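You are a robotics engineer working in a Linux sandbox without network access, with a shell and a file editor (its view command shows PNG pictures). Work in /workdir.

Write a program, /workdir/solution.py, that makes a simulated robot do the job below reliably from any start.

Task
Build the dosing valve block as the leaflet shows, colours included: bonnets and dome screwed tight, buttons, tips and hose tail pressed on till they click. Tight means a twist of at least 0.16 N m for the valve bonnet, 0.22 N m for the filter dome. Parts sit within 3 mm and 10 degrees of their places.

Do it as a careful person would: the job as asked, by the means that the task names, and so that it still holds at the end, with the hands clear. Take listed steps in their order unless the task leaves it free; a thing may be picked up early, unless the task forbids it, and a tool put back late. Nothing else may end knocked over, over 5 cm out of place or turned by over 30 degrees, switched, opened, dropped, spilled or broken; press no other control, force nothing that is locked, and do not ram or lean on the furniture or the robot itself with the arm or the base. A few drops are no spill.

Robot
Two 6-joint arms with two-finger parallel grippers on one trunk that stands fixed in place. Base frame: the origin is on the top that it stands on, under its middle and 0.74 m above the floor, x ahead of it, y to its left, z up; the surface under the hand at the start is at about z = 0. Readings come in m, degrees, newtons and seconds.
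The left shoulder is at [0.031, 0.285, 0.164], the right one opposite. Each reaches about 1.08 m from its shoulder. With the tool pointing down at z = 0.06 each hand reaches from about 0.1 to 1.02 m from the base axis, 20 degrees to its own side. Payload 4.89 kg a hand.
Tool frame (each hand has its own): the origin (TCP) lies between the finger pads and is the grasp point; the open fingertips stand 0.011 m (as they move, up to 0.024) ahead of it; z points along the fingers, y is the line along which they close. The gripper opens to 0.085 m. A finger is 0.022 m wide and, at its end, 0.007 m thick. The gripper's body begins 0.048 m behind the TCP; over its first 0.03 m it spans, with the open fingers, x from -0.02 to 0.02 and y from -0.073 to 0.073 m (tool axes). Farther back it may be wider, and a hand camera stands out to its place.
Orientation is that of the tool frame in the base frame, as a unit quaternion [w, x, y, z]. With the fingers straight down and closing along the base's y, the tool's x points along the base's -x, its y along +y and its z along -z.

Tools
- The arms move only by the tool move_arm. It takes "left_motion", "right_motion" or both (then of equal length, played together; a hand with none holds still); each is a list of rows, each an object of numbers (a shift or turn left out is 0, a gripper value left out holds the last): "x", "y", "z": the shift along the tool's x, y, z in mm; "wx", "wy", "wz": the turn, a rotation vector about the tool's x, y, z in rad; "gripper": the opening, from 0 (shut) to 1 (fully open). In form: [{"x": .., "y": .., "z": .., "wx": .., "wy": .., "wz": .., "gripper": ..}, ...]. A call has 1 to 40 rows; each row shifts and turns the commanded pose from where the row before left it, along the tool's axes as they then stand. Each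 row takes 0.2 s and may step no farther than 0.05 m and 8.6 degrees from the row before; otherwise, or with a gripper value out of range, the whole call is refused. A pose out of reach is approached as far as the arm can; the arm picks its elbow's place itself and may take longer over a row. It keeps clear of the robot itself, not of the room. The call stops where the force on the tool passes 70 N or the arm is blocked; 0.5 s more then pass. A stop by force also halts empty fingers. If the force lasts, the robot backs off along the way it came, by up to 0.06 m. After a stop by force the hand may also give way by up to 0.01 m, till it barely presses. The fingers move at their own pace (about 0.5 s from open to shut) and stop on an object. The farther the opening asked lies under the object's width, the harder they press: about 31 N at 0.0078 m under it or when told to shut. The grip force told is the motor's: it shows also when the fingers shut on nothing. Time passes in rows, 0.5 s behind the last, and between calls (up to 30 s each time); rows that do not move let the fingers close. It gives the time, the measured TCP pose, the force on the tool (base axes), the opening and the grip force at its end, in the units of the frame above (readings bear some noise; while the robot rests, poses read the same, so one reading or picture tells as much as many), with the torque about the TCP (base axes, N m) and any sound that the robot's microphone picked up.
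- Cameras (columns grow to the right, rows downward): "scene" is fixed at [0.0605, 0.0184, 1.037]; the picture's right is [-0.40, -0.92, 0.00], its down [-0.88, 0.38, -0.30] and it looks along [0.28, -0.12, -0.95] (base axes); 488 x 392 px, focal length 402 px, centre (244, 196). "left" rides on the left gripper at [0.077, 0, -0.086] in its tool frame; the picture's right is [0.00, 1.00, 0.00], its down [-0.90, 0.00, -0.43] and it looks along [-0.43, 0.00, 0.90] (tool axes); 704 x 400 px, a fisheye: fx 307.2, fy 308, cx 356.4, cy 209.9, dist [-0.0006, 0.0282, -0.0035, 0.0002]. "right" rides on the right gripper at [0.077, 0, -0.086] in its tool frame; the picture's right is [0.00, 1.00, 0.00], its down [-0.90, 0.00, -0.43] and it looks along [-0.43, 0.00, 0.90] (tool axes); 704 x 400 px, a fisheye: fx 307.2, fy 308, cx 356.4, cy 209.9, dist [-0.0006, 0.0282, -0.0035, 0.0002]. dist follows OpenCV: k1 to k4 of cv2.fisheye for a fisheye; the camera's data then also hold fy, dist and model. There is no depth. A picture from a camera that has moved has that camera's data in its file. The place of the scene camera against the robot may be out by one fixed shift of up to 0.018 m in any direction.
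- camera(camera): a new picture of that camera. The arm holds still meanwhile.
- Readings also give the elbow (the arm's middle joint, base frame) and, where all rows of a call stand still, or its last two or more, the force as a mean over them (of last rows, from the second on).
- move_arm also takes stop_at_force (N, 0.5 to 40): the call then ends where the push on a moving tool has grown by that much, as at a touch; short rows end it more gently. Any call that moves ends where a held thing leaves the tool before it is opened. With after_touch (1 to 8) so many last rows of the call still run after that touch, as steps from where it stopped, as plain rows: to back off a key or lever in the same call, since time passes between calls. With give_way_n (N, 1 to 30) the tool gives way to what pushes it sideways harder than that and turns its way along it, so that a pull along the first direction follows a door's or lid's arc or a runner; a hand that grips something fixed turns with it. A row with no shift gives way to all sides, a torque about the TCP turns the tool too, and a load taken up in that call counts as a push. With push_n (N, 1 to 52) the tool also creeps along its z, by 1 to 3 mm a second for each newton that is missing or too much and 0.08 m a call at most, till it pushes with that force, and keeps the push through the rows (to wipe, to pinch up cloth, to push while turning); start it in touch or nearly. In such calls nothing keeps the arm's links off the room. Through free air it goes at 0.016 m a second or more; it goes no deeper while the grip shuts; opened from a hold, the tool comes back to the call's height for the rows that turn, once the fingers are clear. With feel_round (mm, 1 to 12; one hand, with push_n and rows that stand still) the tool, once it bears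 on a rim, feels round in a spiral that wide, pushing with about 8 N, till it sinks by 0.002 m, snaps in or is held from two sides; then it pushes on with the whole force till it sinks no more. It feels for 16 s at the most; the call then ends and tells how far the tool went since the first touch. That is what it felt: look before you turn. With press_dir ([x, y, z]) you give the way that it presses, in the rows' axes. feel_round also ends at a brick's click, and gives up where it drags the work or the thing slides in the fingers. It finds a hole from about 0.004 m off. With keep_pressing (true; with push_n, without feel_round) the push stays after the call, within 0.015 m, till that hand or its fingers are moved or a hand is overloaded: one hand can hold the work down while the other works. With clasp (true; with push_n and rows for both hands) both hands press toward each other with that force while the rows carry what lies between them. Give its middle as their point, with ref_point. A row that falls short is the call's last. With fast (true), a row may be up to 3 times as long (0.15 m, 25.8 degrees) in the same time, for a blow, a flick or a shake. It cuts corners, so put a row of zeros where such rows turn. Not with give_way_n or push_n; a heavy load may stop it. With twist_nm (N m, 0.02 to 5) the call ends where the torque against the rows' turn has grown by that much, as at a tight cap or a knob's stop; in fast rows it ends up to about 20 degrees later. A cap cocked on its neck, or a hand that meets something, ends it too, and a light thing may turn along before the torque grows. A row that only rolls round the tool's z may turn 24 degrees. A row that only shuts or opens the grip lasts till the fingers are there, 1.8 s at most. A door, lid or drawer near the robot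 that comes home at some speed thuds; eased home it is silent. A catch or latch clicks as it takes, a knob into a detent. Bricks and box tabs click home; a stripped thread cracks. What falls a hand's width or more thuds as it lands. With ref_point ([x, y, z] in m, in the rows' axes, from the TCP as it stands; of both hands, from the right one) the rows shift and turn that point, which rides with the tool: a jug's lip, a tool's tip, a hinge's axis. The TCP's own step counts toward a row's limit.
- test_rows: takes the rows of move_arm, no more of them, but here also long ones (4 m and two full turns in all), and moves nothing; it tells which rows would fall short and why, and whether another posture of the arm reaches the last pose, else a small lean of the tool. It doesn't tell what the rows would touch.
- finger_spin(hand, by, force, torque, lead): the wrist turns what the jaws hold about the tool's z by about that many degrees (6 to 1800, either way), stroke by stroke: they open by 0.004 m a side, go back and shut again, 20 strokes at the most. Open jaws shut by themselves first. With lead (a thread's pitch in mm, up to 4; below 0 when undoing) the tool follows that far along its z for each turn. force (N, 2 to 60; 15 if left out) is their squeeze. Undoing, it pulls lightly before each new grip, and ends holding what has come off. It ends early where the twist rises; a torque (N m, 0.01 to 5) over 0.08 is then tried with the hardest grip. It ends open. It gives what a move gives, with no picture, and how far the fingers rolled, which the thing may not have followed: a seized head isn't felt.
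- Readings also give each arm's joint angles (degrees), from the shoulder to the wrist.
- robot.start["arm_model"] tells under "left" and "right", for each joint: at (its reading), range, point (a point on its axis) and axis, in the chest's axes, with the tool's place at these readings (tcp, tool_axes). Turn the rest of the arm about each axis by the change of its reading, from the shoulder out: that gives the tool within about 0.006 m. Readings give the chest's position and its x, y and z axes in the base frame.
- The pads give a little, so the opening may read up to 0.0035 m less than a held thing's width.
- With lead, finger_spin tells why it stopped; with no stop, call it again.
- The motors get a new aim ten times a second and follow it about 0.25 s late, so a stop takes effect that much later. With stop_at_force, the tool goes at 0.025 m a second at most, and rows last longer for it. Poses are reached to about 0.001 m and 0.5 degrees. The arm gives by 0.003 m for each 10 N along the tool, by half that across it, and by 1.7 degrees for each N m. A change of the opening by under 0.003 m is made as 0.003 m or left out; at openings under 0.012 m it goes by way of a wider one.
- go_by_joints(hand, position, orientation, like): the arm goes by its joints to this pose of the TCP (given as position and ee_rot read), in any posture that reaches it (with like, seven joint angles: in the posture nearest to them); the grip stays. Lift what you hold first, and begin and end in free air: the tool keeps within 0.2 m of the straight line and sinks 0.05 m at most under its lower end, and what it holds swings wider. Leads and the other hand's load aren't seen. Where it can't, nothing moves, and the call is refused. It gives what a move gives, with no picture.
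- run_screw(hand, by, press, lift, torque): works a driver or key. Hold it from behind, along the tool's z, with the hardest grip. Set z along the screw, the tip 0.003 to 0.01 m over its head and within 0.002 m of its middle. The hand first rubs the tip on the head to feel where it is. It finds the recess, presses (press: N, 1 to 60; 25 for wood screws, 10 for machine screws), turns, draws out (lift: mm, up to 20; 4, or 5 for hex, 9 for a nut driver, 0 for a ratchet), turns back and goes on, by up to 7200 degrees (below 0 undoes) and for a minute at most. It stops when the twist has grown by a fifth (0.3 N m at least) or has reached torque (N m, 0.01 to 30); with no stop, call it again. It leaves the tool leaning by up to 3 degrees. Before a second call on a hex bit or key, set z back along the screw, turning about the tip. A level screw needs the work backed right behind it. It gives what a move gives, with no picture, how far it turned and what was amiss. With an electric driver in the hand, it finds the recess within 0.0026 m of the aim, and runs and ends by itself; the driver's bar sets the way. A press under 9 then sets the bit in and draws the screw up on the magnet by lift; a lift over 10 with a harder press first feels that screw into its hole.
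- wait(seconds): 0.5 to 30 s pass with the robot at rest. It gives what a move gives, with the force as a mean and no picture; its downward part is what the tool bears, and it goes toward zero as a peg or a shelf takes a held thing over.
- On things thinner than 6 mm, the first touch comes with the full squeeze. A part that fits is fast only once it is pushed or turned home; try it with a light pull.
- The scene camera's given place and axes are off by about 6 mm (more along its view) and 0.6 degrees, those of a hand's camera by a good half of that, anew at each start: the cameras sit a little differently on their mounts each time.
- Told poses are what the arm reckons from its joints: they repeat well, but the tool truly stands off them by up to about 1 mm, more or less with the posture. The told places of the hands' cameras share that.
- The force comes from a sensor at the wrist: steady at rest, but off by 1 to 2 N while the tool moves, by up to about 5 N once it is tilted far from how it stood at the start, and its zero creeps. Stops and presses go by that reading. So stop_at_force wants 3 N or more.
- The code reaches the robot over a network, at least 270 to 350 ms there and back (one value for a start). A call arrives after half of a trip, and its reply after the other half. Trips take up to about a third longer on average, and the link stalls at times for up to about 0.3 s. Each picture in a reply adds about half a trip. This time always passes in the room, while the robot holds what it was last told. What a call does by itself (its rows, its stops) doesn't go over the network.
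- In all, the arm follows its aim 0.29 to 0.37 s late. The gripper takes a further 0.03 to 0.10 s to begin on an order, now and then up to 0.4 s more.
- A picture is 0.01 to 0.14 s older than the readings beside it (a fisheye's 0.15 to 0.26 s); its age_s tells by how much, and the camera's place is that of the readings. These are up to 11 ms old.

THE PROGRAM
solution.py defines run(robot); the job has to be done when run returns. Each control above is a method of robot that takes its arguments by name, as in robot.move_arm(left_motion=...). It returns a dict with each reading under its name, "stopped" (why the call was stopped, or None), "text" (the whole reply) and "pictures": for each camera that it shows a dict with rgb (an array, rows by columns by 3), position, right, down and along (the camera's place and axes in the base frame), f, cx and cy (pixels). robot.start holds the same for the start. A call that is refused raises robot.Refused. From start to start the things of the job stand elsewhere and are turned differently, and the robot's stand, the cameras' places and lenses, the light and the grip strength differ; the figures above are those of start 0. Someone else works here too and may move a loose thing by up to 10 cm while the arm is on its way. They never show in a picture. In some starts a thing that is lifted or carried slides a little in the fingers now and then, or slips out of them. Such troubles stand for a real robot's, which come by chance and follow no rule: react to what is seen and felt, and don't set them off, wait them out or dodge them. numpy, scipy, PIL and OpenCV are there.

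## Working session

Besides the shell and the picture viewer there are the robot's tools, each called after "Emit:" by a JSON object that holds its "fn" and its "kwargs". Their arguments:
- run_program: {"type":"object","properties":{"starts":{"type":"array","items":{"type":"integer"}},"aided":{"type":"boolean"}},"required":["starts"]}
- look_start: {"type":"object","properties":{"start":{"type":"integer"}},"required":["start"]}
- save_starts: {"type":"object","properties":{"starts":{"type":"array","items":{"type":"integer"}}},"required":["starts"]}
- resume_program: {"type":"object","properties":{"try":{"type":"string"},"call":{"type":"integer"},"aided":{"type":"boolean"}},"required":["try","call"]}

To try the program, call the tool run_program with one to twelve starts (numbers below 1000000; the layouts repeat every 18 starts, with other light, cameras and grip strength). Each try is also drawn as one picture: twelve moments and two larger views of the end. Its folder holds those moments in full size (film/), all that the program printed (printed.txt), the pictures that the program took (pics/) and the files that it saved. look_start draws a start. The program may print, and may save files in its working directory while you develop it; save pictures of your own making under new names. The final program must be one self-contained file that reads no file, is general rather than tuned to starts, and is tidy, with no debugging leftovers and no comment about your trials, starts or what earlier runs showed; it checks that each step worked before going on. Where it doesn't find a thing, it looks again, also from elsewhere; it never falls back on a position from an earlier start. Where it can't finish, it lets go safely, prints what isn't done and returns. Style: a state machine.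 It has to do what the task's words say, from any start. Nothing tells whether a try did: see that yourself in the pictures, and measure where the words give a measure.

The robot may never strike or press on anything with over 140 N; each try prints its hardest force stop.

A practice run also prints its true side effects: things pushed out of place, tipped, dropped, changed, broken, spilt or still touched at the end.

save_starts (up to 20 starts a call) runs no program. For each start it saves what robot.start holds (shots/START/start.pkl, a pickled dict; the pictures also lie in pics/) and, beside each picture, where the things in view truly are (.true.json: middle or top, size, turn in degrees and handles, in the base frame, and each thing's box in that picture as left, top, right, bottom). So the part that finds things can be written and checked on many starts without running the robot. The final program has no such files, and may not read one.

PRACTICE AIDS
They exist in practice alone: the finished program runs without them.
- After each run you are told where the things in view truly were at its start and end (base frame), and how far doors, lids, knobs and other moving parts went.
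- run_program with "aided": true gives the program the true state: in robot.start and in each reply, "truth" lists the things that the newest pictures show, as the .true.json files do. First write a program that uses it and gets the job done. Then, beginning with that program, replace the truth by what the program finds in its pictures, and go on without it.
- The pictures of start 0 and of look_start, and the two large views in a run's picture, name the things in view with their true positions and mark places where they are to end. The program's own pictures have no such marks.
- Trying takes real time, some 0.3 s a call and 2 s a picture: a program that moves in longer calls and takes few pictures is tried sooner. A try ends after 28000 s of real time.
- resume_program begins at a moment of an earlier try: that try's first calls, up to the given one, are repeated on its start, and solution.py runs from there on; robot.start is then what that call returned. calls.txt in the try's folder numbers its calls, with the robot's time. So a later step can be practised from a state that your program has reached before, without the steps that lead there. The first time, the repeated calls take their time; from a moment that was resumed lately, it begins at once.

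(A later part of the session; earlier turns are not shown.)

```bash
cd /workdir; cat src/a_geometry.py src/b_robot.py src/h_steps.py src/i_planning.py
```

```text
"""Builds the dosing valve block of the leaflet with a two-armed robot.

Lengths are in millimetres and angles in degrees unless a name says otherwise.
The hand cameras are calibrated on the block and on the fingers, every part is
found by matching its turned outline to the pictures, and a state machine
(class Job) picks, checks, fits and fastens the parts in the leaflet's order.
"""
import heapq
import re
from collections import Counter
from dataclasses import dataclass, replace
from functools import lru_cache
from itertools import islice, product

import cv2
import numpy as np
from scipy import ndimage

UP = np.array([0.0, 0.0, 1.0])


# ---------------------------------------------------------------- geometry

def unit(v):
    v = np.asarray(v, float)
    return v / (np.linalg.norm(v, axis=-1, keepdims=True) + 1e-12)


def rotation(vector_deg):
    return cv2.Rodrigues(np.radians(np.asarray(vector_deg, float)))[0]


def rotation_vector(matrix):
    return np.degrees(cv2.Rodrigues(matrix)[0].ravel())


def about_z(angle):
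    c, s = np.cos(np.radians(angle)), np.sin(np.radians(angle))
    return np.array([[c, -s, 0], [s, c, 0], [0, 0, 1]])


def about_y(angle):
    c, s = np.cos(np.radians(angle)), np.sin(np.radians(angle))
    return np.array([[c, 0, s], [0, 1, 0], [-s, 0, c]])


def level(heading):
    """The horizontal unit vector with this heading."""
    return about_z(heading)[:, 0]


def heading_of(v):
    return float(np.degrees(np.arctan2(v[1], v[0])))


def wrap(angle):
    return (angle + 180) % 360 - 180


def angle_between(a, b):
    return float(np.degrees(np.arccos(np.clip(unit(a) @ unit(b), -1, 1))))


def from_quaternion(q):
    w, x, y, z = unit(q)
    skew = np.array([[0, -z, y], [z, 0, -x], [-y, x, 0]])
    return np.eye(3) + 2 * w * skew + 2 * skew @ skew


@dataclass(frozen=True)
class Pose:
    """A tool pose whose closing axis is level.

    At heading 0 and tilt 0 the fingers point down and the camera looks ahead;
    a positive tilt raises the camera and leans the hand toward its heading.
    """
    p: np.ndarray
    heading: float = 0.0
    tilt: float = 0.0

    @property
    def R(self):
        return about_z(self.heading) @ np.diag([-1.0, 1.0, -1.0]) @ about_y(self.tilt)

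    def shifted(self, shift):
        return replace(self, p=self.p + shift)

    def at_height(self, z):
        return replace(self, p=np.array([self.p[0], self.p[1], z]))

    def turn_to(self, other):
        return float(np.hypot(other.heading - self.heading, other.tilt - self.tilt))

    def toward(self, other, share):
        return Pose(self.p + share * (other.p - self.p),
                    self.heading + share * (other.heading - self.heading),
                    self.tilt + share * (other.tilt - self.tilt))


@dataclass
class Box:
    centre: np.ndarray
    R: np.ndarray
    half: np.ndarray

    def distance(self, points):
        over = np.abs((points - self.centre) @ self.R) - self.half
        return np.linalg.norm(np.maximum(over, 0), axis=-1) + np.minimum(over.max(axis=-1), 0)


@dataclass
class Post:
    """An upright cylinder that reaches down to the table."""
    top: np.ndarray
    radius: float

    def distance(self, points):
        d = points - self.top
        return corner_distance(np.hypot(d[..., 0], d[..., 1]) - self.radius, d[..., 2])


def corner_distance(a, b):
    """The distance from a corner, given those from its two faces; negative inside."""
    return np.hypot(np.maximum(a, 0), np.maximum(b, 0)) + np.minimum(np.maximum(a, b), 0)


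def ray_hits_box(origin, rays, low, high):
    """Which of the segments origin .. origin + ray cross an axis-parallel box."""
    rays = np.where(np.abs(rays) < 1e-9, 1e-9, rays)
    a, b = (np.asarray(low) - origin) / rays, (np.asarray(high) - origin) / rays
    enter, leave = np.minimum(a, b).max(axis=-1), np.maximum(a, b).min(axis=-1)
    return (enter < np.minimum(leave, 1)) & (leave > 0)


# ---------------------------------------------------------------- the robot

FULL_GAP = 85.0
SHOULDER = np.array([60.0, -420.0, 164.0])      # the right one; the left is its mirror image
UPPER_ARM, FOREARM, SIDESTEP, WRIST, HAND = 425.0, 392.0, 133.5, 100.0, 242.0
ROW_STEP, ROW_TURN = 45.0, 7.8
THREAD_LEAD = 1.5


def fingertip(gap):
    """How far the fingertips stand ahead of the TCP at this opening."""
    return float(np.sqrt(57.0 ** 2 - (gap / 2 - 5.8) ** 2) - 32.9)


def arm_balls(side, pose):
    """Balls (x, y, z, radius) that cover an arm at a tool pose; None if it can't get there."""
    mirror = np.array([1.0, -side, 1.0])
    x, _, z = pose.R.T * mirror
    cuff = pose.p * mirror - HAND * z
    offset = cuff - SHOULDER
    span = np.hypot(offset[0], offset[1])
    if span < SIDESTEP + 35:
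        return None
    pan = heading_of(offset) - np.degrees(np.arcsin(SIDESTEP / span))
    out, across = level(pan), level(pan + 90)
    link = unit(np.cross(z, across))
    knuckle = cuff - WRIST * link
    ahead, rise = (knuckle - SHOULDER) @ out, knuckle[2] - SHOULDER[2]
    bend = np.arccos(np.clip((ahead ** 2 + rise ** 2 - UPPER_ARM ** 2 - FOREARM ** 2)
                             / (2 * UPPER_ARM * FOREARM), -1, 1))
    lift = np.arctan2(rise, ahead) + np.arctan2(FOREARM * np.sin(bend), UPPER_ARM + FOREARM * np.cos(bend))
    flex = 90 + np.degrees(bend - lift + np.arctan2(link[2], link @ out))
    roll = pan + side * pose.heading
    roll += wrap(np.degrees(np.arctan2(-x @ np.cross(z, link), -x @ link)) - roll)
    if not (18 < np.degrees(bend) < 160 and -55 < flex < 262 and abs(roll) < 168
            and abs(z @ across) < 0.94 and -75 < pan < 110):
        return None
    elbow = SHOULDER + UPPER_ARM * (np.cos(lift) * out + np.sin(lift) * UP)
    joint = knuckle - 127 * across
    limbs = [(cuff + 15 * link, knuckle - 15 * link, 50, 4), (knuckle, joint - 15 * across, 50, 4),
             (joint, elbow, 50, 8), (elbow + 138 * across, (elbow + SHOULDER) / 2 + 138 * across, 62, 5)]
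    return np.vstack([np.column_stack([np.linspace(a, b, n) * mirror, np.full(n, r)])
                      for a, b, r, n in limbs])


def lattice(xs, ys, zs, radius):
    grid = np.stack(np.meshgrid(xs, ys, zs, [radius]), axis=-1)
    return grid.reshape(-1, 4).astype(float)


HAND_BODY = np.vstack([
    lattice([-12, 0, 12], [-18, 0, 18], [-57], 9),
    lattice([-10, 10], [-56, -36, -12, 12, 36, 56], [-68, -86], 13),
    lattice([0], [0], [-112, -135], 42),
    lattice([0], [0], [-160, -185, -210, -242], 45),
    lattice([-46], [-18, 0, 18], [-102, -120], 14),
    lattice([52, 70], [0], [-102], 14),
    lattice([77, 90], [-7, 7], [-92, -106], 12)])


@lru_cache(maxsize=200)
def finger_balls(gap):
    """Balls that cover both fingers, in the tool frame."""
    g, t = gap / 2, fingertip(gap)
    one = np.vstack([
        lattice([-11, 11], [g, g + 7], [t], 0),
        lattice([-9, -4.5, 0, 4.5, 9], [g + 2, g + 5.5], [t - 2], 2),
        lattice([-8, -3, 3, 8], [g + 3, g + 11], t - np.array([7, 12, 18, 24, 30]), 3.2),
        lattice([-8, 0, 8], [g + 8, g + 21], [t - 38, t - 47], 7),
        lattice([-8, 8], [0.6 * g + 36], [t - 62], 10)])
    return np.vstack([one, one * [1, -1, 1, 1]])


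def carried(balls, pose):
    """Tool-frame balls in the base frame."""
    return np.column_stack([balls[:, :3] @ pose.R.T + pose.p, balls[:, 3]])


def eased(start, end, step=ROW_STEP):
    """Poses from start to end, close enough for one row each and slowing toward the end."""
    rows = max(np.linalg.norm(end.p - start.p) / step, start.turn_to(end) / ROW_TURN)
    if rows < 1e-4:
        return []
    n = int(np.ceil(rows))
    return [start.toward(end, k / n) for k in [*range(1, n), n - 0.4, n - 0.1, n]]


def opening(gap):
    return {"gripper": float(np.clip(gap / FULL_GAP, 0, 1))}


class Arm:
    """Moves one arm, and keeps track of the pose that its motors aim at."""

    def __init__(self, robot, name):
        self.robot, self.name = robot, name
        self.side = 1 if name == "left" else -1
        self.rest = Pose(np.array([480.0, 500 * self.side, 360]), 25 * self.side)
        self.clicks = 0
        self.barred = []        # poses that the robot says it can't reach
        self.read(robot.start)
        self.camera = Camera(robot.start["pictures"][name], self.told_p, self.R)
        self.adopt()

    def read(self, reply):
        def value(key):
            return np.array(reply[f"{self.name}_{key}"], float)
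        self.told_p, self.R = 1000 * value("position"), from_quaternion(value("ee_rot"))
        self.gap, self.pan = 1000 * float(value("finger_gap")), float(value("joint angles")[0])
        self.stopped, self.text = reply.get("stopped") or "", reply.get("text", "")
        self.clicks += any(sound in self.text.partition("heard")[2] for sound in ("snap", "click"))

    @property
    def p(self):
        return self.told_p + self.camera.offset

    @property
    def parked(self):
        return bool(np.linalg.norm(self.pose.p - self.rest.p) < 20)

    def adopt(self):
        """Takes the measured pose as the aim, after the robot has steered by itself."""
        self.aim_p, self.aim_R = self.p, self.R
        heading = wrap(heading_of(self.R[:, 1]) - 90 + self.side * self.pan) - self.side * self.pan
        lean = -self.R[:, 2]
        self.pose = Pose(self.p, heading, float(np.degrees(np.arctan2(lean @ level(heading), lean[2]))))

    def rows_to(self, poses):
        rows, p, R = [], self.aim_p, self.aim_R
        for pose in poses:
            values = [*R.T @ (pose.p - p), *np.radians(rotation_vector(R.T @ pose.R))]
            rows.append(dict(zip(("x", "y", "z", "wx", "wy", "wz"), map(float, values))))
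            p, R = pose.p, pose.R
        return rows

    def reaches(self, *stops):
        """Asks the robot whether it can go through the given poses, and bars those that it can't."""
        poses = [a.toward(b, share) for a, b in zip((self.pose, *stops), stops)
                 for share in np.linspace(0, 1, 2 + int(a.turn_to(b) / 45))[1:]][:40]
        try:
            text = self.robot.test_rows(**{f"{self.name}_motion": self.rows_to(poses)})["text"]
        except self.robot.Refused:
            return True
        short = re.findall(r"\d+", text.partition("fall short:")[2].partition("(")[0])
        self.barred += [poses[int(row) - 1] for row in short]
        return not short

    def bars(self, pose):
        return any(np.linalg.norm(bar.p - pose.p) + 2 * bar.turn_to(pose) < 18 for bar in self.barred)

    def play(self, rows, **options):
        self.read(self.robot.move_arm(**{f"{self.name}_motion": rows}, **options))

    def move(self, *stops, gap=None, step=ROW_STEP, **options):
        """Goes through the given poses; tells whether it got to the last one."""
        poses = [pose for a, b in zip((self.pose, *stops), stops) for pose in eased(a, b, step)]
        poses = poses or [self.pose]
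        if angle_between(self.aim_R[:, 1], self.pose.R[:, 1]) > 0.7:
            poses.insert(0, self.pose)
        for first in range(0, len(poses), 40):
            rows = self.rows_to(poses[first:first + 40])
            if gap is not None:
                rows[0].update(opening(gap))
            self.pose = poses[first:first + 40][-1]
            self.aim_p, self.aim_R = self.pose.p, self.pose.R
            self.play(rows, **options)
            miss, twist = self.p - self.aim_p, rotation_vector(self.aim_R.T @ self.R)
            if self.stopped or np.linalg.norm(miss) > 8 or np.linalg.norm(twist) > 4:
                self.adopt()
                return False
        self.aim_p = self.aim_p + miss * (0.9 if np.linalg.norm(miss) > 1.2 else 0.5)
        self.aim_R = self.aim_R @ rotation(twist * (0.9 if np.linalg.norm(twist) > 0.7 else 0.4))
        return True

    def feel(self, *stops, force=4.5, step=4.5):
        """Goes through the given poses until the push has grown by this force; tells whether it never did."""
        return self.move(*stops, step=step, stop_at_force=force)

    def rise(self, by):
        return self.move(self.pose.shifted(by * UP), step=15)

    def push(self, force, **options):
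        if abs(self.pose.tilt) > 5:
            options["press_dir"] = [float(c) for c in self.R.T @ -UP]
        self.play([{}] * 8, push_n=force, **options)
        self.adopt()

    def spin(self, by, torque):
        lead = THREAD_LEAD if by > 0 else -THREAD_LEAD
        self.read(self.robot.finger_spin(hand=self.name, by=by, force=25, torque=torque, lead=lead))
        self.adopt()

    def grip(self, gap):
        self.play([opening(gap), {}])

    def look(self):
        picture = self.robot.camera(camera=self.name)["pictures"][self.name]
        return View(self.camera, picture, self.told_p, self.gap)


# ---------------------------------------------------------------- the leaflet's steps

@dataclass(frozen=True)
class Step:
    """Where a part goes on the block. The heights are those of its foot over the block's top."""
    shape: Shape
    x: float
    y: float
    rim: float          # where it meets what it goes into or over
    caught: float       # from where on it can be let go
    home: float         # where it ends
    push: float = 0.0       # N, with which it is pushed there
    clicks: bool = False
    torque: float = 0.0     # N m, for a part that is screwed on

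    def __str__(self):
        colour = f"{self.shape.paint} " if self.shape.name in ("stem", "button", "nozzle", "tip") else ""
        column = {LEFT: "left", MIDDLE: "middle", RIGHT: "right"}[self.y]
        return f"{colour}{self.shape.name} ({column})"

    @property
    def place(self):
        return self.x, self.y

    def thing(self, block, foot):
        return Thing(self.shape, block.point(self.x, self.y, foot + self.shape.height / 2), UP, 1.0)


VALVES = {MIDDLE: ("blue", "white", "yellow"), RIGHT: ("red", "black", "purple")}
STEPS = [
    Step(GASKET, 0, LEFT, 18, 18.5, 0),
    *(Step(SEAT, 0, y, 16, 12.5, 10, push=6) for y in VALVES),
    Step(FILTER, 0, LEFT, 18, 13, 10, push=6),
    *(Step(STEMS[paints[0]], 0, y, 24, 8, 0, push=5) for y, paints in VALVES.items()),
    *(Step(SPRING, 0, y, 72, 45, 29) for y in VALVES),
    Step(DOME, 0, LEFT, 52, 13, 5.5, torque=0.3),
    *(Step(BONNET, 0, y, 72, 10, 2, torque=0.22) for y in VALVES),
    *(Step(BUTTONS[paints[0]], 0, y, 72, 68.5, 63.5, push=14, clicks=True) for y, paints in VALVES.items()),
    *(Step(NOZZLES[paints[1]], FRONT, y, 0, -8, -17, push=8) for y, paints in VALVES.items()),
    Step(TAIL, FRONT, LEFT, 0, -4, -9, push=16, clicks=True),
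    *(Step(TIPS[paints[2]], FRONT, y, 18, 15, 8.5, push=15, clicks=True) for y, paints in VALVES.items())]


@dataclass(frozen=True)
class Hold:
    """How the jaws take a shape. The heights are counted along its axis."""
    width: float        # what they close on
    low: float          # the stretch that has this width
    high: float
    height: float       # the point that they aim at
    depth: float        # how far the fingertips reach past it
    squeeze: float = 0.0    # the opening asked
< truncated lines 387-439 >
...ilt of the tool at which the part is upright."""
        return float(np.degrees(np.arctan2(self.held.axis[0], -self.held.axis[2])))

    @property
    def rights(self):
        """Whether the arm can tilt the part upright."""
        return not self.by_the_ends and -62 < self.slant < 72

    def pose_for(self, centre, heading, tilt):
        """The tool pose that brings the part's middle to a point."""
        pose = Pose(centre, heading, tilt)
        return pose.shifted(-pose.R @ self.held.centre)


class Planner:
    """Chooses poses and ways that keep the arms off the bench, the given things and each other.

    shake adds that much chance to the costs, so that a new try differs from the last.
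    """

    def __init__(self, bench, arms, things, shake=0.0):
        self.bench, self.arms, self.things = bench, arms, things
        self.centres = np.array([thing.centre for thing in things]).reshape(-1, 1, 3)
        self.reaches = np.array([thing.shape.reach for thing in things])
        self.resting = {arm: arm_balls(arm.side, arm.rest) for arm in arms}
        self.shake, self.dice = shake, np.random.default_rng(int(shake))

    def room(self, arm, pose, gap, held=None):
        """The least distance of the hand and what it holds from anything, less a margin for the bulk."""
        limbs = arm_balls(arm.side, pose)
        if limbs is None or arm.bars(pose):
            return -np.inf
        hand = [finger_balls(round(min(gap, FULL_GAP), 1)), HAND_BODY + [0, 0, 0, 5]] + ([held.balls()] if held else [])
        balls = np.vstack([carried(np.vstack(hand), pose), limbs + [0, 0, 0, 10]])
        points, radii = balls[:, :3], balls[:, 3]
        near = (np.linalg.norm(points - self.centres, axis=-1) - radii).min(axis=1) - self.reaches < 15
        solids = self.bench.solids + [thing for thing, is_near in zip(self.things, near) if is_near]
        other = next(balls for owner, balls in self.resting.items() if owner is not arm)
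        apart = np.linalg.norm(limbs[:, None, :3] - other[:, :3], axis=-1) - limbs[:, 3:] - other[:, 3] - 30
        return min(apart.min(), *((solid.distance(points) - radii).min() for solid in solids))

    def route(self, arm, goal, gap, held=None):
        """The stops of a free way up, across and down to a pose; None if there is none."""
        start, hub = arm.pose, Pose(np.array([330.0, 170 * arm.side, 0]))
        height = max(start.p[2], goal.p[2])
        if np.linalg.norm((goal.p - start.p)[:2]) > 40:
            hang = np.linalg.norm(held.centre) + held.shape.reach if held else 0
            height = max(height, self.bench.table + TALLEST + max(hang, fingertip(0)))
        for margin in (10, 3):
            for via in ([], [replace(start, tilt=0), replace(goal, tilt=0)], [hub]):
                for lift in (0, 20, 45, 80, 130):
                    stops = [pose.at_height(height + lift) for pose in (start, *via, goal)]
                    poses = stops[:1] + [pose for a, b in zip(stops, stops[1:]) for pose in eased(a, b, 16)]
                    if all(self.room(arm, pose, gap, held) > margin for pose in poses):
                        return stops + [goal]
        return None

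    def viewpoints(self, arm, thing, direction):
        """Free poses from which the camera sees a thing from about this direction, the best first."""
        options = []
        for heading, tilt in product(HEADINGS[::2], (-25, -12, 0, 14, 28, 45, 62)):
            pose = Pose(thing.centre, heading, tilt)
            miss = angle_between(pose.R @ arm.camera.told_R[:, 2], -direction)
            cost = miss + 0.05 * abs(heading - arm.pose.heading) + 0.04 * abs(heading) + 0.05 * abs(tilt)
            options += [(cost + 0.3 * more, pose.shifted(pose.R @ [-6, 0, -24 - thing.shape.reach - more]))
                        for more in (0, 25, 60, 110)]
        for _, pose in sorted(options, key=lambda option: option[0]):
            eye = pose.p + pose.R @ arm.camera.told_p
            if (self.bench.in_sight(eye, thing.centre)
                    and all(self.room(arm, pose.shifted(rise * UP), FULL_GAP) > 6 for rise in (0, 25))):
                yield pose

    def grasps(self, thing, choices, cost_of):
        """The free ones of the given ways to take a thing, the best first; cost_of may rule one out by None."""
        queue = [(cost + self.shake * self.dice.random(), k, 0, grasp) for k, (cost, grasp) in enumerate(choices)]
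        heapq.heapify(queue)
        whole = Planner(self.bench, self.arms, self.things + [thing])
        while queue:
            cost, k, stage, grasp = heapq.heappop(queue)
            arm, pose = grasp.arm, grasp.pose
            if stage == 0:
                more = cost_of(grasp)
            elif stage == 1:
                free = (all(whole.room(arm, pose.shifted(rise * UP), grasp.opening) > TOUCH for rise in (0, 15, HOVER))
                        and whole.room(arm, pose, grasp.width + 3) > -0.5)
                more = sum(12 * (self.room(arm, pose, grasp.opening + wider) < TOUCH) for wider in (3, 6)) if free else None
            else:
                yield grasp
                continue
            if more is not None:
                heapq.heappush(queue, (cost + more, k, stage + 1, grasp))

    def above_ground(self, pose, width):
        """The pose, raised so far that the fingertips clear the ground."""
        corners = carried(lattice([-11, 11], [-width / 2 - 3, width / 2 + 3], [fingertip(width)], 0), pose)[:, :3]
        return pose.shifted(max(0, (self.bench.ground(corners) + TOUCH + 0.2 - corners[:, 2]).max()) * UP)

    def ways_across(self, thing):
        """Poses at which the pads close on enough of a thing's sides, each with its cost."""
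        hold = HOLDS[thing.shape.name]
        plumb = abs(thing.axis[2]) > 0.99
        headings = HEADINGS if plumb else heading_of(thing.axis) + np.arange(-360, 361, 180)
        tilts = (0, 12, -12, 25, -25, 40, 55, -45, 65) if plumb else range(-60, 71, 5)
        if thing.shape is GASKET and thing.at(0)[2] - self.bench.ground(thing.centre) > 3:
            # Its wall is taken between the rails on which it lies.
            headings = self.bench.block.heading + np.array([-105, -90, -75, 75, 90, 105])
        shifts = [(0, 0), (3, 0), (6, 0)] if plumb else list(product(np.arange(-12, 13, 2.0), (0, 3)))
        band = np.array([thing.at(height) for height in np.arange(hold.low + 0.25, hold.high, 0.5)])
        tip = fingertip(hold.width)
        for heading, tilt in product(headings[abs(headings) < 235], tilts):
            aimed = Pose(thing.at(hold.height), heading, tilt)
            R = aimed.R
            aimed = self.above_ground(aimed.shifted(R @ [0, hold.beside, hold.depth - tip]), hold.width)
            for slide, rise in shifts:
                pose = aimed.shifted(slide * thing.axis + rise * UP)
                x, _, z = ((band - pose.p) @ R).T
                contact = 0.5 * ((abs(x) < 10) & (z < tip - 0.8)).sum()
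                if contact >= min(4.5, 0.5 * (hold.high - hold.low)):
                    cost = 2.5 * max(0, 10 - contact) + (2 if plumb else 0.4) * abs(slide) + 2 * rise
                    yield cost, pose, hold, thing.held_at(pose)

    def ways_along(self, thing):
        """Poses at which the pads close on the ends of a lying thing, each with its cost."""
        shape = thing.shape
        hold = Hold(shape.height, 0, shape.height, shape.height / 2, 0)
        headings = heading_of(thing.axis) + np.arange(-270, 271, 180)
        for heading, tilt, depth in product(headings[abs(headings) < 235], range(-40, 41, 10), (0.8, 0.3, -0.2)):
            pose = Pose(thing.centre, heading, tilt)
            pose = self.above_ground(pose.shifted(pose.R[:, 2] * (depth * shape.radius - fingertip(hold.width))), hold.width)
            yield 80 - 20 * depth, pose, hold, thing.held_at(pose)

    def choices(self, thing):
        """The conceivable ways to take a thing, each with its cost."""
        ways = list(self.ways_across(thing))
        if thing.shape.name in REVERSIBLE and thing.lean > 30:
            ways += self.ways_across(thing.flipped())
        elif 80 < thing.lean < 100:
            ways += self.ways_along(thing)
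        return [(cost + 0.08 * abs(pose.heading) + 4 * (12 - spare) + 10 * arm.parked
                 + 0.1 * max(0, -arm.side * (pose.p[1] + 30)), Grasp(arm, pose, hold, hold.width + spare, held))
                for (cost, pose, hold, held), arm, spare in product(ways, self.arms, (12, 7))]

    def cost_to_right(self, grasp):
        if not grasp.rights:
            return None
        tilt, slant = grasp.pose.tilt, grasp.slant
        return abs(tilt) if abs(slant - tilt) < 10 else ((tilt - 15) ** 2 + (slant - 10) ** 2) / 100

    def cost_to_fit(self, grasp, step):
        """None where the fingers are in the way, or where a part to be screwed isn't held along the tool."""
        if not grasp.rights or (step.torque and abs(grasp.slant) > 13):
            return None
        pose = grasp.pose_for(step.thing(self.bench.block, step.caught).centre, 0, grasp.slant)
        balls = carried(finger_balls(round(grasp.width, 1)), pose)
        below = [thing for thing in self.things if np.linalg.norm(thing.centre - pose.p) < 70]
        if min((solid.distance(balls[:, :3]) - balls[:, 3]).min() for solid in
               (self.bench.steps[-1], *self.bench.bosses, *below)) < TOUCH:
            return None
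        return self.cost_to_right(grasp)

    def way_in(self, grasp, step):
        """The pose at which a grasp has brought its part far enough into its place; None if there is none."""
        centre, width = step.thing(self.bench.block, step.caught).centre, grasp.width
        for heading in sorted(HEADINGS, key=lambda heading: abs(heading) + 0.3 * abs(heading - grasp.pose.heading)):
            pose = grasp.pose_for(centre, heading, grasp.slant)
            if all(self.room(grasp.arm, pose.shifted(rise * UP), gap) > TOUCH for rise, gap in (
                    (0, width), (0, width + 8), (20, width + 8), (step.rim - step.caught + 50, width))):
                return pose
        return None

    def free_spots(self, near):
        """Points on the mat with room around them."""
        x, y = np.meshgrid(np.arange(-200.0, 51, 10), np.arange(-360.0, 361, 10))
        points = self.bench.block.point(x.ravel(), y.ravel(), MAT_HEIGHT - BLOCK_HEIGHT)
        solids = [*self.bench.steps[1:], *self.bench.fixtures, self.bench.stands, self.bench.bystanders, *self.things]
        room = np.min([solid.distance(points + 10 * UP) for solid in solids], axis=0)
        costs = np.where(room > 34, np.linalg.norm(points - near, axis=1) - 8 * np.minimum(room, 55), np.inf)
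        while np.isfinite(costs.min()):
            spot = points[costs.argmin()]
            yield spot
            costs[np.linalg.norm(points - spot, axis=1) < 50] = np.inf

    def ways_down(self, grasp, upright):
        """Poses that stand or lay the held part on the mat, each with the part as it then rests."""
        tilt = grasp.slant
        if not upright:
            tilt = grasp.pose.tilt if grasp.by_the_ends else min(wrap(tilt + np.array([-90, 90])), key=abs)
        headings = sorted(HEADINGS[::2], key=lambda heading: abs(heading - grasp.pose.heading) + 0.5 * abs(heading))
        for spot in islice(self.free_spots(grasp.pose.p), 6):
            for heading in headings:
                rested = resting(grasp.held.shape, spot, Pose(spot, heading, tilt).R @ grasp.held.axis)
                pose = grasp.pose_for(rested.centre, heading, tilt)
                if all(self.room(grasp.arm, pose.shifted((rise + 1.5) * UP), grasp.width + wider) > TOUCH
                       for rise, wider in ((0, 0), (0, 10), (HOVER + 40, 10))):
                    yield pose, rested
                    if upright:
                        break

    def plan(self, thing, step, regrasps=2):
        """A grasp that fits the thing, or else sets it down so that it can be fitted; None if there is none."""
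        choices = self.choices(thing)
        for grasp in islice(self.grasps(thing, choices, lambda grasp: self.cost_to_fit(grasp, step)), 20):
            goal = self.way_in(grasp, step)
            if goal:
                return replace(grasp, goal=goal)
        for more, upright in product(range(regrasps), (True, False)):
            if upright and thing.shape.name in TOPPLING or not upright and step.torque and not more:
                continue
            cost_of = self.cost_to_right if upright else lambda grasp: 0.5 * abs(grasp.pose.tilt)
            ways = ((grasp, *way) for grasp in islice(self.grasps(thing, choices, cost_of), 20)
                    for way in self.ways_down(grasp, upright))
            for grasp, goal, rested in islice(ways, 4 if more or upright else 14):
                if self.plan(rested, step, more):
                    return replace(grasp, goal=goal, staged=True)
        return None

    def shoves(self, thing):
        """Ways to push a thing into the open with shut fingers, the best first: the arm, from where and to where."""
        bench, options = self.bench, []
        foot = np.append(thing.centre[:2], bench.ground(thing.centre))
        solids = [*(step for step in bench.steps if step.distance(step.centre * [1, 1, 0] + (foot[2] + 1) * UP) < 0),
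                  *bench.fixtures, bench.stands, bench.bystanders, *self.things]
        for heading in heading_of(thing.axis) + np.arange(0, 360, 30):
            path = thing.centre + np.outer(np.arange(10, SHOVE + 1, 5), level(heading))
            room = np.min([solid.distance(path) for solid in solids], axis=0)
            if room.min() > thing.shape.radius:
                lengthwise = abs(level(heading) @ thing.axis)
                options.append((self.shake * self.dice.random() - min(room[-1], 45) - 25 * lengthwise, heading))
        for (_, heading), arm in product(sorted(options), self.arms):
            way = level(heading)
            for tilt, turn, rise in product((0, 30, 50), sorted(HEADINGS[::2], key=abs)[:7], (1, 5, 9.5)):
                pose = Pose(foot, turn, tilt)
                pose = self.above_ground(pose.shifted(-fingertip(0) * pose.R[:, 2]), 0).shifted(rise * UP)
                poses = [pose.shifted(along * way) for along in np.arange(-thing.shape.reach - 26, 0, 3)]
                depths = np.array([(balls[:, 3] - thing.distance(balls[:, :3])).max()
                                   for balls in (carried(finger_balls(0), pose) for pose in poses)])
                if depths[0] < -3 and depths.max() > 3:
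                    touch = poses[np.argmax(depths > 0)]
                    start, end = touch.shifted(-9 * way), touch.shifted(SHOVE * way)
                    passed = [start.shifted(HOVER * UP), start, *eased(start, end, 8), end.shifted(HOVER * UP)]
                    if all(self.room(arm, pose, 0) > TOUCH for pose in passed):
                        yield arm, start, end
                        break
```

Emit:
{"fn": "run_program", "kwargs": {"starts": [5,6,8,10,12,14,7,11], "aided": true}}

```text
start 5: the program ran to its end; ended at 192 s after 89 calls; force stops 0; side effects: none; picture: runs/011_start5/film.png
truly, at the start (base frame, m): valve seat middle [0.305, 0.115, 0.016], turned -90.0 degrees; blue valve stem middle [0.491, -0.075, 0.045], turned 40.0 degrees; valve spring middle [0.497, 0.083, 0.019], turned -153.0 degrees; white nozzle middle [0.419, 0.206, 0.027], turned 165.0 degrees; valve seat middle [0.196, -0.22, 0.016], turned 63.0 degrees; red valve stem middle [0.465, -0.305, 0.045], turned -90.0 degrees; valve spring middle [0.465, -0.375, 0.019], turned -90.0 degrees; black nozzle middle [0.385, -0.305, 0.027], turned -90.0 degrees; inlet filter middle [0.321, -0.235, 0.03], turned -167.0 degrees; bowl gasket middle [0.255, -0.165, 0.019], turned -90.0 degrees; valve bonnet middle [0.553, 0.174, 0.02], turned -123.0 degrees; blue valve button middle [0.275, 0.205, 0.017], turned -90.0 degrees; yellow metering tip middle [0.255, 0.045, 0.026], turned -90.0 degrees; valve bonnet middle [0.365, -0.395, 0.035], turned -90.0 degrees; red valve button middle [0.275, -0.395, 0.017], turned -90.0 degrees; purple metering tip middle [0.179, -0.138, 0.007], turned 138.0 degrees
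truly, at the end (base frame, m): valve seat middle [0.305, 0.115, 0.016], turned -90.0 degrees; blue valve stem middle [0.491, -0.075, 0.045], turned 40.0 degrees; valve spring middle [0.497, 0.083, 0.019], turned -153.0 degrees; white nozzle middle [0.419, 0.206, 0.027], turned 165.0 degrees; valve seat middle [0.196, -0.22, 0.016], turned 63.0 degrees; red valve stem middle [0.465, -0.305, 0.045], turned -90.0 degrees; valve spring middle [0.465, -0.375, 0.019], turned -90.0 degrees; black nozzle middle [0.385, -0.305, 0.027], turned -90.0 degrees; inlet filter middle [0.321, -0.235, 0.03], turned -167.0 degrees; bowl gasket middle [0.426, -0.005, 0.046], turned -18.0 degrees; valve bonnet middle [0.553, 0.174, 0.02], turned -123.0 degrees; blue valve button middle [0.275, 0.205, 0.017], turned -90.0 degrees; yellow metering tip middle [0.255, 0.045, 0.026], turned -90.0 degrees; valve bonnet middle [0.365, -0.395, 0.035], turned -90.0 degrees; red valve button middle [0.275, -0.395, 0.017], turned -90.0 degrees; purple metering tip middle [0.179, -0.138, 0.007], turned 138.0 degrees
done 1 t192 cpu36

start 6: the program ran to its end; ended at 179 s after 82 calls; force stops 0; side effects: none; picture: runs/011_start6/film.png
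truly, at the start (base frame, m): valve seat middle [0.305, 0.115, 0.016], turned -90.0 degrees; blue valve stem middle [0.425, 0.205, 0.045], turned -175.0 degrees; valve spring middle [0.355, 0.148, 0.019], turned 92.0 degrees; white nozzle middle [0.487, 0.145, 0.027], turned -90.0 degrees; valve seat middle [0.188, -0.317, 0.012], turned -170.0 degrees; red valve stem middle [0.465, -0.305, 0.045], turned -90.0 degrees; valve spring middle [0.465, -0.375, 0.019], turned -90.0 degrees; black nozzle middle [0.385, -0.305, 0.027], turned -90.0 degrees; inlet filter middle [0.319, -0.264, 0.03], turned -73.0 degrees; bowl gasket middle [0.255, -0.165, 0.019], turned -90.0 degrees; valve bonnet middle [0.442, 0.097, 0.029], turned -51.0 degrees; blue valve button middle [0.275, 0.205, 0.017], turned -90.0 degrees; yellow metering tip middle [0.255, 0.045, 0.026], turned -90.0 degrees; valve bonnet middle [0.365, -0.395, 0.035], turned -90.0 degrees; red valve button middle [0.275, -0.395, 0.017], turned -90.0 degrees; purple metering tip middle [0.169, -0.264, 0.007], turned 21.0 degrees
truly, at the end (base frame, m): valve seat middle [0.305, 0.115, 0.016], turned -90.0 degrees; blue valve stem middle [0.425, 0.205, 0.045], turned -175.0 degrees; valve spring middle [0.355, 0.148, 0.019], turned 92.0 degrees; white nozzle middle [0.487, 0.145, 0.027], turned -90.0 degrees; valve seat middle [0.188, -0.317, 0.012], turned -170.0 degrees; red valve stem middle [0.465, -0.305, 0.045], turned -90.0 degrees; valve spring middle [0.465, -0.375, 0.019], turned -90.0 degrees; black nozzle middle [0.385, -0.305, 0.027], turned -90.0 degrees; inlet filter middle [0.319, -0.264, 0.03], turned -73.0 degrees; bowl gasket middle [0.426, -0.004, 0.046], turned -16.0 degrees; valve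 bonnet middle [0.445, 0.099, 0.028], turned 31.0 degrees; blue valve button middle [0.275, 0.205, 0.017], turned -90.0 degrees; yellow metering tip middle [0.255, 0.045, 0.026], turned -90.0 degrees; valve bonnet middle [0.365, -0.395, 0.035], turned -90.0 degrees; red valve button middle [0.275, -0.395, 0.017], turned -90.0 degrees; purple metering tip middle [0.169, -0.264, 0.007], turned 21.0 degrees
done 1 t178 cpu28

start 8: the program ran to its end; ended at 183 s after 82 calls; force stops 0; side effects: none; picture: runs/011_start8/film.png
truly, at the start (base frame, m): valve seat middle [0.255, 0.215, 0.016], turned -90.0 degrees; blue valve stem middle [0.361, 0.198, 0.045], turned 32.0 degrees; valve spring middle [0.316, 0.262, 0.019], turned -109.0 degrees; white nozzle middle [0.32, 0.188, 0.027], turned -16.0 degrees; valve seat middle [0.266, 0.009, 0.016], turned -17.0 degrees; red valve stem middle [0.415, -0.205, 0.045], turned -90.0 degrees; valve spring middle [0.415, -0.275, 0.019], turned -90.0 degrees; black nozzle middle [0.335, -0.205, 0.027], turned -90.0 degrees; inlet filter middle [0.266, -0.09, 0.03], turned 26.0 degrees; bowl gasket middle [0.205, -0.065, 0.019], turned -90.0 degrees; valve bonnet middle [0.456, 0.244, 0.028], turned -63.0 degrees; blue valve button middle [0.225, 0.305, 0.017], turned -90.0 degrees; yellow metering tip middle [0.205, 0.145, 0.026], turned -90.0 degrees; valve bonnet middle [0.315, -0.295, 0.035], turned -90.0 degrees; red valve button middle [0.225, -0.295, 0.017], turned -90.0 degrees; purple metering tip middle [0.128, -0.037, 0.007], turned -13.0 degrees
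truly, at the end (base frame, m): valve seat middle [0.255, 0.215, 0.016], turned -90.0 degrees; blue valve stem middle [0.361, 0.198, 0.045], turned 32.0 degrees; valve spring middle [0.316, 0.262, 0.019], turned -109.0 degrees; white nozzle middle [0.32, 0.188, 0.027], turned -16.0 degrees; valve seat middle [0.266, 0.009, 0.016], turned -16.0 degrees; red valve stem middle [0.415, -0.205, 0.045], turned -90.0 degrees; valve spring middle [0.415, -0.275, 0.019], turned -90.0 degrees; black nozzle middle [0.335, -0.205, 0.027], turned -90.0 degrees; inlet filter middle [0.266, -0.09, 0.03], turned 26.0 degrees; bowl gasket middle [0.375, 0.094, 0.046], turned -15.0 degrees; valve bonnet middle [0.456, 0.244, 0.028], turned -63.0 degrees; blue valve button middle [0.225, 0.305, 0.017], turned -90.0 degrees; yellow metering tip middle [0.205, 0.145, 0.026], turned -90.0 degrees; valve bonnet middle [0.315, -0.295, 0.035], turned -90.0 degrees; red valve button middle [0.225, -0.295, 0.017], turned -90.0 degrees; purple metering tip middle [0.128, -0.037, 0.007], turned -13.0 degrees
done 1 t182 cpu25

start 10: the program ran to its end; ended at 186 s after 82 calls; force stops 0; side effects: none; picture: runs/011_start10/film.png
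truly, at the start (base frame, m): valve seat middle [0.305, 0.215, 0.016], turned -90.0 degrees; blue valve stem middle [0.492, 0.086, 0.045], turned -128.0 degrees; valve spring middle [0.372, 0.196, 0.019], turned -159.0 degrees; white nozzle middle [0.555, 0.3, 0.018], turned 137.0 degrees; valve seat middle [0.124, -0.217, 0.007], turned -159.0 degrees; red valve stem middle [0.465, -0.205, 0.045], turned -90.0 degrees; valve spring middle [0.465, -0.275, 0.019], turned -90.0 degrees; black nozzle middle [0.385, -0.205, 0.027], turned -90.0 degrees; inlet filter middle [0.245, -0.239, 0.03], turned 87.0 degrees; bowl gasket middle [0.255, -0.065, 0.019], turned -90.0 degrees; valve bonnet middle [0.402, 0.276, 0.029], turned -124.0 degrees; blue valve button middle [0.275, 0.305, 0.017], turned -90.0 degrees; yellow metering tip middle [0.255, 0.145, 0.026], turned -90.0 degrees; valve bonnet middle [0.365, -0.295, 0.035], turned -90.0 degrees; red valve button middle [0.275, -0.295, 0.017], turned -90.0 degrees; purple metering tip middle [0.232, -0.172, 0.016], turned 110.0 degrees
truly, at the end (base frame, m): valve seat middle [0.305, 0.215, 0.016], turned -90.0 degrees; blue valve stem middle [0.492, 0.086, 0.045], turned -128.0 degrees; valve spring middle [0.372, 0.196, 0.019], turned -159.0 degrees; white nozzle middle [0.555, 0.3, 0.018], turned 137.0 degrees; valve seat middle [0.124, -0.217, 0.007], turned -159.0 degrees; red valve stem middle [0.465, -0.205, 0.045], turned -90.0 degrees; valve spring middle [0.465, -0.275, 0.019], turned -90.0 degrees; black nozzle middle [0.385, -0.205, 0.027], turned -90.0 degrees; inlet filter middle [0.245, -0.239, 0.03], turned 87.0 degrees; bowl gasket middle [0.425, 0.095, 0.046], turned -13.0 degrees; valve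 bonnet middle [0.421, 0.261, 0.029], turned -39.0 degrees; blue valve button middle [0.275, 0.305, 0.017], turned -90.0 degrees; yellow metering tip middle [0.255, 0.145, 0.026], turned -90.0 degrees; valve bonnet middle [0.365, -0.295, 0.035], turned -90.0 degrees; red valve button middle [0.275, -0.295, 0.017], turned -90.0 degrees; purple metering tip middle [0.231, -0.172, 0.016], turned -161.0 degrees
done 1 t186 cpu33

start 12: the program ran to its end; ended at 179 s after 82 calls; force stops 0; side effects: none; picture: runs/011_start12/film.png
truly, at the start (base frame, m): valve seat middle [0.305, 0.115, 0.016], turned -90.0 degrees; blue valve stem middle [0.534, 0.135, 0.036], turned 159.0 degrees; valve spring middle [0.477, 0.132, 0.019], turned 64.0 degrees; white nozzle middle [0.361, 0.115, 0.027], turned 139.0 degrees; valve seat middle [0.199, -0.315, 0.016], turned 96.0 degrees; red valve stem middle [0.465, -0.305, 0.045], turned -90.0 degrees; valve spring middle [0.465, -0.375, 0.019], turned -90.0 degrees; black nozzle middle [0.385, -0.305, 0.027], turned -90.0 degrees; inlet filter middle [0.33, -0.275, 0.03], turned -58.0 degrees; bowl gasket middle [0.255, -0.165, 0.019], turned -90.0 degrees; valve bonnet middle [0.539, 0.199, 0.02], turned 50.0 degrees; blue valve button middle [0.275, 0.205, 0.017], turned -90.0 degrees; yellow metering tip middle [0.255, 0.045, 0.026], turned -90.0 degrees; valve bonnet middle [0.365, -0.395, 0.035], turned -90.0 degrees; red valve button middle [0.275, -0.395, 0.017], turned -90.0 degrees; purple metering tip middle [0.21, -0.281, 0.016], turned 167.0 degrees
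truly, at the end (base frame, m): valve seat middle [0.305, 0.115, 0.016], turned -90.0 degrees; blue valve stem middle [0.534, 0.135, 0.036], turned 159.0 degrees; valve spring middle [0.477, 0.132, 0.019], turned 63.0 degrees; white nozzle middle [0.361, 0.115, 0.027], turned 139.0 degrees; valve seat middle [0.199, -0.315, 0.016], turned 96.0 degrees; red valve stem middle [0.465, -0.305, 0.045], turned -90.0 degrees; valve spring middle [0.465, -0.375, 0.019], turned -90.0 degrees; black nozzle middle [0.385, -0.305, 0.027], turned -90.0 degrees; inlet filter middle [0.33, -0.275, 0.03], turned -58.0 degrees; bowl gasket middle [0.425, -0.005, 0.046], turned -15.0 degrees; valve bonnet middle [0.539, 0.199, 0.02], turned 50.0 degrees; blue valve button middle [0.275, 0.205, 0.017], turned -90.0 degrees; yellow metering tip middle [0.255, 0.045, 0.026], turned -90.0 degrees; valve bonnet middle [0.365, -0.395, 0.035], turned -90.0 degrees; red valve button middle [0.275, -0.395, 0.017], turned -90.0 degrees; purple metering tip middle [0.21, -0.28, 0.016], turned 78.0 degrees
done 1 t179 cpu24

start 14: the program ran to its end; ended at 177 s after 82 calls; force stops 0; side effects: none; picture: runs/011_start14/film.png
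truly, at the start (base frame, m): valve seat middle [0.305, 0.115, 0.016], turned -90.0 degrees; blue valve stem middle [0.529, 0.151, 0.036], turned 79.0 degrees; valve spring middle [0.368, 0.126, 0.019], turned -114.0 degrees; white nozzle middle [0.537, 0.193, 0.018], turned -99.0 degrees; valve seat middle [0.25, -0.103, 0.016], turned 55.0 degrees; red valve stem middle [0.465, -0.305, 0.045], turned -90.0 degrees; valve spring middle [0.465, -0.375, 0.019], turned -90.0 degrees; black nozzle middle [0.385, -0.305, 0.027], turned -90.0 degrees; inlet filter middle [0.152, -0.201, 0.021], turned 78.0 degrees; bowl gasket middle [0.255, -0.165, 0.019], turned -90.0 degrees; valve bonnet middle [0.428, 0.106, 0.028], turned -37.0 degrees; blue valve button middle [0.275, 0.205, 0.017], turned -90.0 degrees; yellow metering tip middle [0.255, 0.045, 0.026], turned -90.0 degrees; valve bonnet middle [0.365, -0.395, 0.035], turned -90.0 degrees; red valve button middle [0.275, -0.395, 0.017], turned -90.0 degrees; purple metering tip middle [0.183, -0.267, 0.007], turned -65.0 degrees
truly, at the end (base frame, m): valve seat middle [0.305, 0.115, 0.016], turned -90.0 degrees; blue valve stem middle [0.529, 0.151, 0.036], turned 79.0 degrees; valve spring middle [0.368, 0.126, 0.019], turned -114.0 degrees; white nozzle middle [0.537, 0.193, 0.018], turned -99.0 degrees; valve seat middle [0.25, -0.103, 0.016], turned 55.0 degrees; red valve stem middle [0.465, -0.305, 0.045], turned -90.0 degrees; valve spring middle [0.465, -0.375, 0.019], turned -90.0 degrees; black nozzle middle [0.385, -0.305, 0.027], turned -90.0 degrees; inlet filter middle [0.152, -0.201, 0.021], turned 78.0 degrees; bowl gasket middle [0.425, -0.005, 0.046], turned -15.0 degrees; valve bonnet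 middle [0.428, 0.106, 0.028], turned -37.0 degrees; blue valve button middle [0.275, 0.205, 0.017], turned -90.0 degrees; yellow metering tip middle [0.255, 0.045, 0.026], turned -90.0 degrees; valve bonnet middle [0.365, -0.395, 0.035], turned -90.0 degrees; red valve button middle [0.275, -0.395, 0.017], turned -90.0 degrees; purple metering tip middle [0.183, -0.267, 0.007], turned -65.0 degrees
done 1 t176 cpu27

start 7: the program ran to its end; ended at 180 s after 82 calls; force stops 0; side effects: none; picture: runs/011_start7/film.png
truly, at the start (base frame, m): blue valve stem middle [0.444, -0.094, 0.045], turned -158.0 degrees; valve spring middle [0.427, 0.132, 0.019], turned -105.0 degrees; white nozzle middle [0.311, 0.147, 0.027], turned 21.0 degrees; valve seat middle [0.276, -0.277, 0.016], turned -179.0 degrees; red valve stem middle [0.415, -0.305, 0.045], turned -90.0 degrees; valve spring middle [0.415, -0.375, 0.019], turned -90.0 degrees; black nozzle middle [0.335, -0.305, 0.027], turned -90.0 degrees; inlet filter middle [0.151, -0.163, 0.03], turned 172.0 degrees; bowl gasket middle [0.205, -0.165, 0.019], turned -90.0 degrees; valve bonnet middle [0.498, 0.149, 0.019], turned -64.0 degrees; blue valve button middle [0.225, 0.205, 0.017], turned -90.0 degrees; valve bonnet middle [0.315, -0.395, 0.035], turned -90.0 degrees; filter dome middle [0.385, 0.255, 0.037], turned -90.0 degrees; leaflet middle [0.573, -0.088, 0.133], turned -89.0 degrees; table football ball middle [0.335, 0.355, 0.022], turned 90.0 degrees
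truly, at the end (base frame, m): valve seat middle [0.255, 0.115, 0.016], turned -90.0 degrees; blue valve stem middle [0.444, -0.094, 0.045], turned -158.0 degrees; valve spring middle [0.427, 0.132, 0.019], turned -105.0 degrees; white nozzle middle [0.311, 0.147, 0.027], turned 21.0 degrees; valve seat middle [0.276, -0.277, 0.016], turned -179.0 degrees; red valve stem middle [0.415, -0.305, 0.045], turned -90.0 degrees; valve spring middle [0.415, -0.375, 0.019], turned -90.0 degrees; black nozzle middle [0.335, -0.305, 0.027], turned -90.0 degrees; inlet filter middle [0.151, -0.163, 0.03], turned 172.0 degrees; bowl gasket middle [0.375, -0.004, 0.046], turned -14.0 degrees; valve bonnet middle [0.498, 0.149, 0.019], turned -64.0 degrees; blue valve button middle [0.225, 0.205, 0.017], turned -90.0 degrees; yellow metering tip middle [0.205, 0.045, 0.026], turned -90.0 degrees; valve bonnet middle [0.315, -0.395, 0.035], turned -90.0 degrees; red valve button middle [0.225, -0.395, 0.017], turned -90.0 degrees; purple metering tip middle [0.131, -0.119, 0.007], turned -158.0 degrees
done 1 t180 cpu28

start 11: the program ran to its end; ended at 184 s after 82 calls; force stops 0; side effects: none; picture: runs/011_start11/film.png
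truly, at the start (base frame, m): valve seat middle [0.305, 0.115, 0.016], turned -90.0 degrees; blue valve stem middle [0.415, 0.084, 0.045], turned -55.0 degrees; valve spring middle [0.489, 0.135, 0.019], turned 37.0 degrees; white nozzle middle [0.542, 0.199, 0.018], turned -31.0 degrees; valve seat middle [0.276, -0.342, 0.016], turned -36.0 degrees; red valve stem middle [0.465, -0.305, 0.045], turned -90.0 degrees; valve spring middle [0.465, -0.375, 0.019], turned -90.0 degrees; black nozzle middle [0.385, -0.305, 0.027], turned -90.0 degrees; inlet filter middle [0.173, -0.166, 0.01], turned 91.0 degrees; bowl gasket middle [0.255, -0.165, 0.019], turned -90.0 degrees; valve bonnet middle [0.381, 0.147, 0.029], turned 1.0 degrees; blue valve button middle [0.275, 0.205, 0.017], turned -90.0 degrees; yellow metering tip middle [0.255, 0.045, 0.026], turned -90.0 degrees; valve bonnet middle [0.365, -0.395, 0.035], turned -90.0 degrees; red valve button middle [0.275, -0.395, 0.017], turned -90.0 degrees; purple metering tip middle [0.185, -0.22, 0.008], turned 166.0 degrees
truly, at the end (base frame, m): valve seat middle [0.305, 0.115, 0.016], turned -90.0 degrees; blue valve stem middle [0.415, 0.084, 0.045], turned -56.0 degrees; valve spring middle [0.489, 0.135, 0.019], turned 37.0 degrees; white nozzle middle [0.542, 0.199, 0.018], turned -31.0 degrees; valve seat middle [0.276, -0.342, 0.016], turned -36.0 degrees; red valve stem middle [0.465, -0.305, 0.045], turned -90.0 degrees; valve spring middle [0.465, -0.375, 0.019], turned -90.0 degrees; black nozzle middle [0.385, -0.305, 0.027], turned -90.0 degrees; inlet filter middle [0.173, -0.166, 0.01], turned 91.0 degrees; bowl gasket middle [0.425, -0.005, 0.046], turned -165.0 degrees; valve bonnet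 middle [0.384, 0.171, 0.029], turned 84.0 degrees; blue valve button middle [0.275, 0.205, 0.017], turned -90.0 degrees; yellow metering tip middle [0.255, 0.045, 0.026], turned -90.0 degrees; valve bonnet middle [0.365, -0.395, 0.035], turned -90.0 degrees; red valve button middle [0.275, -0.395, 0.017], turned -90.0 degrees; purple metering tip middle [0.185, -0.22, 0.008], turned 165.0 degrees
done 1 t184 cpu31
```

```bash
cd /workdir; cat lg.py | head -30; python lg.py 011_start5 | tail -70 | cut -c1-200
```

```text
import sys,re
run=sys.argv[1]; L=open(f'/workdir/runs/{run}/log.txt').read().split('\n'); mode=sys.argv[2] if len(sys.argv)>2 else ''
if mode:
    a,b=map(int,mode.split('-')); on=False
    for l in L:
        m=re.match(r'#(\d+)',l)
        if m: on=a<=int(m.group(1))<=b
        if on: print(re.sub(r"\{'stop_at_force': ([\d.]+)\}",r'f\1',l)[:230])
else:
    n=0; out=''
    for l in L:
        m=re.match(r'#(\d+)',l)
        if m:
            n=m.group(1)
            if 'heard' in l or 'left the' in l or 'finger' in l or 'feel' in l: out+=' <'+re.sub(r'.*?(heard.*|the held.*|fingers rolled.*|feel.*)',r'\1',l)[:70]+'>'
        elif l.startswith('== choose'): print(out); out=f'#{n} '+l[10:]+':'
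        elif l.startswith('=='): out+=' '+l.split()[1].upper()[:4]
        else: out+=' '+re.sub(r' +',' ',re.sub(r'cpu0\.\d','',l)).strip()
    print(out)
 SURV survey yellow tip [254.4 44.7 25.2] l0.0 h-138 s1.37 orange gasket [ 254.4 -165.4 18.1] l0.0 h90 s1.37 red button [ 274.5 -395.6 17.1] l0.0 h55 s1.35 blue button [274.2 204.5 17.6] l0.0 h-5 s1.3
#51 gasket (left) : PLAN right [ 270.5 -161. 41.3] h-75 t0.0 open 21 > [424.8 11.7 86.8] h0 t0.0 APPR follow orange gasket [ 254.8 -165.2 18.1] l0.0 h82 s1.35 d[ 0.4 0.2 -0. ] snug 0.73 PICK CARR AIM 
```

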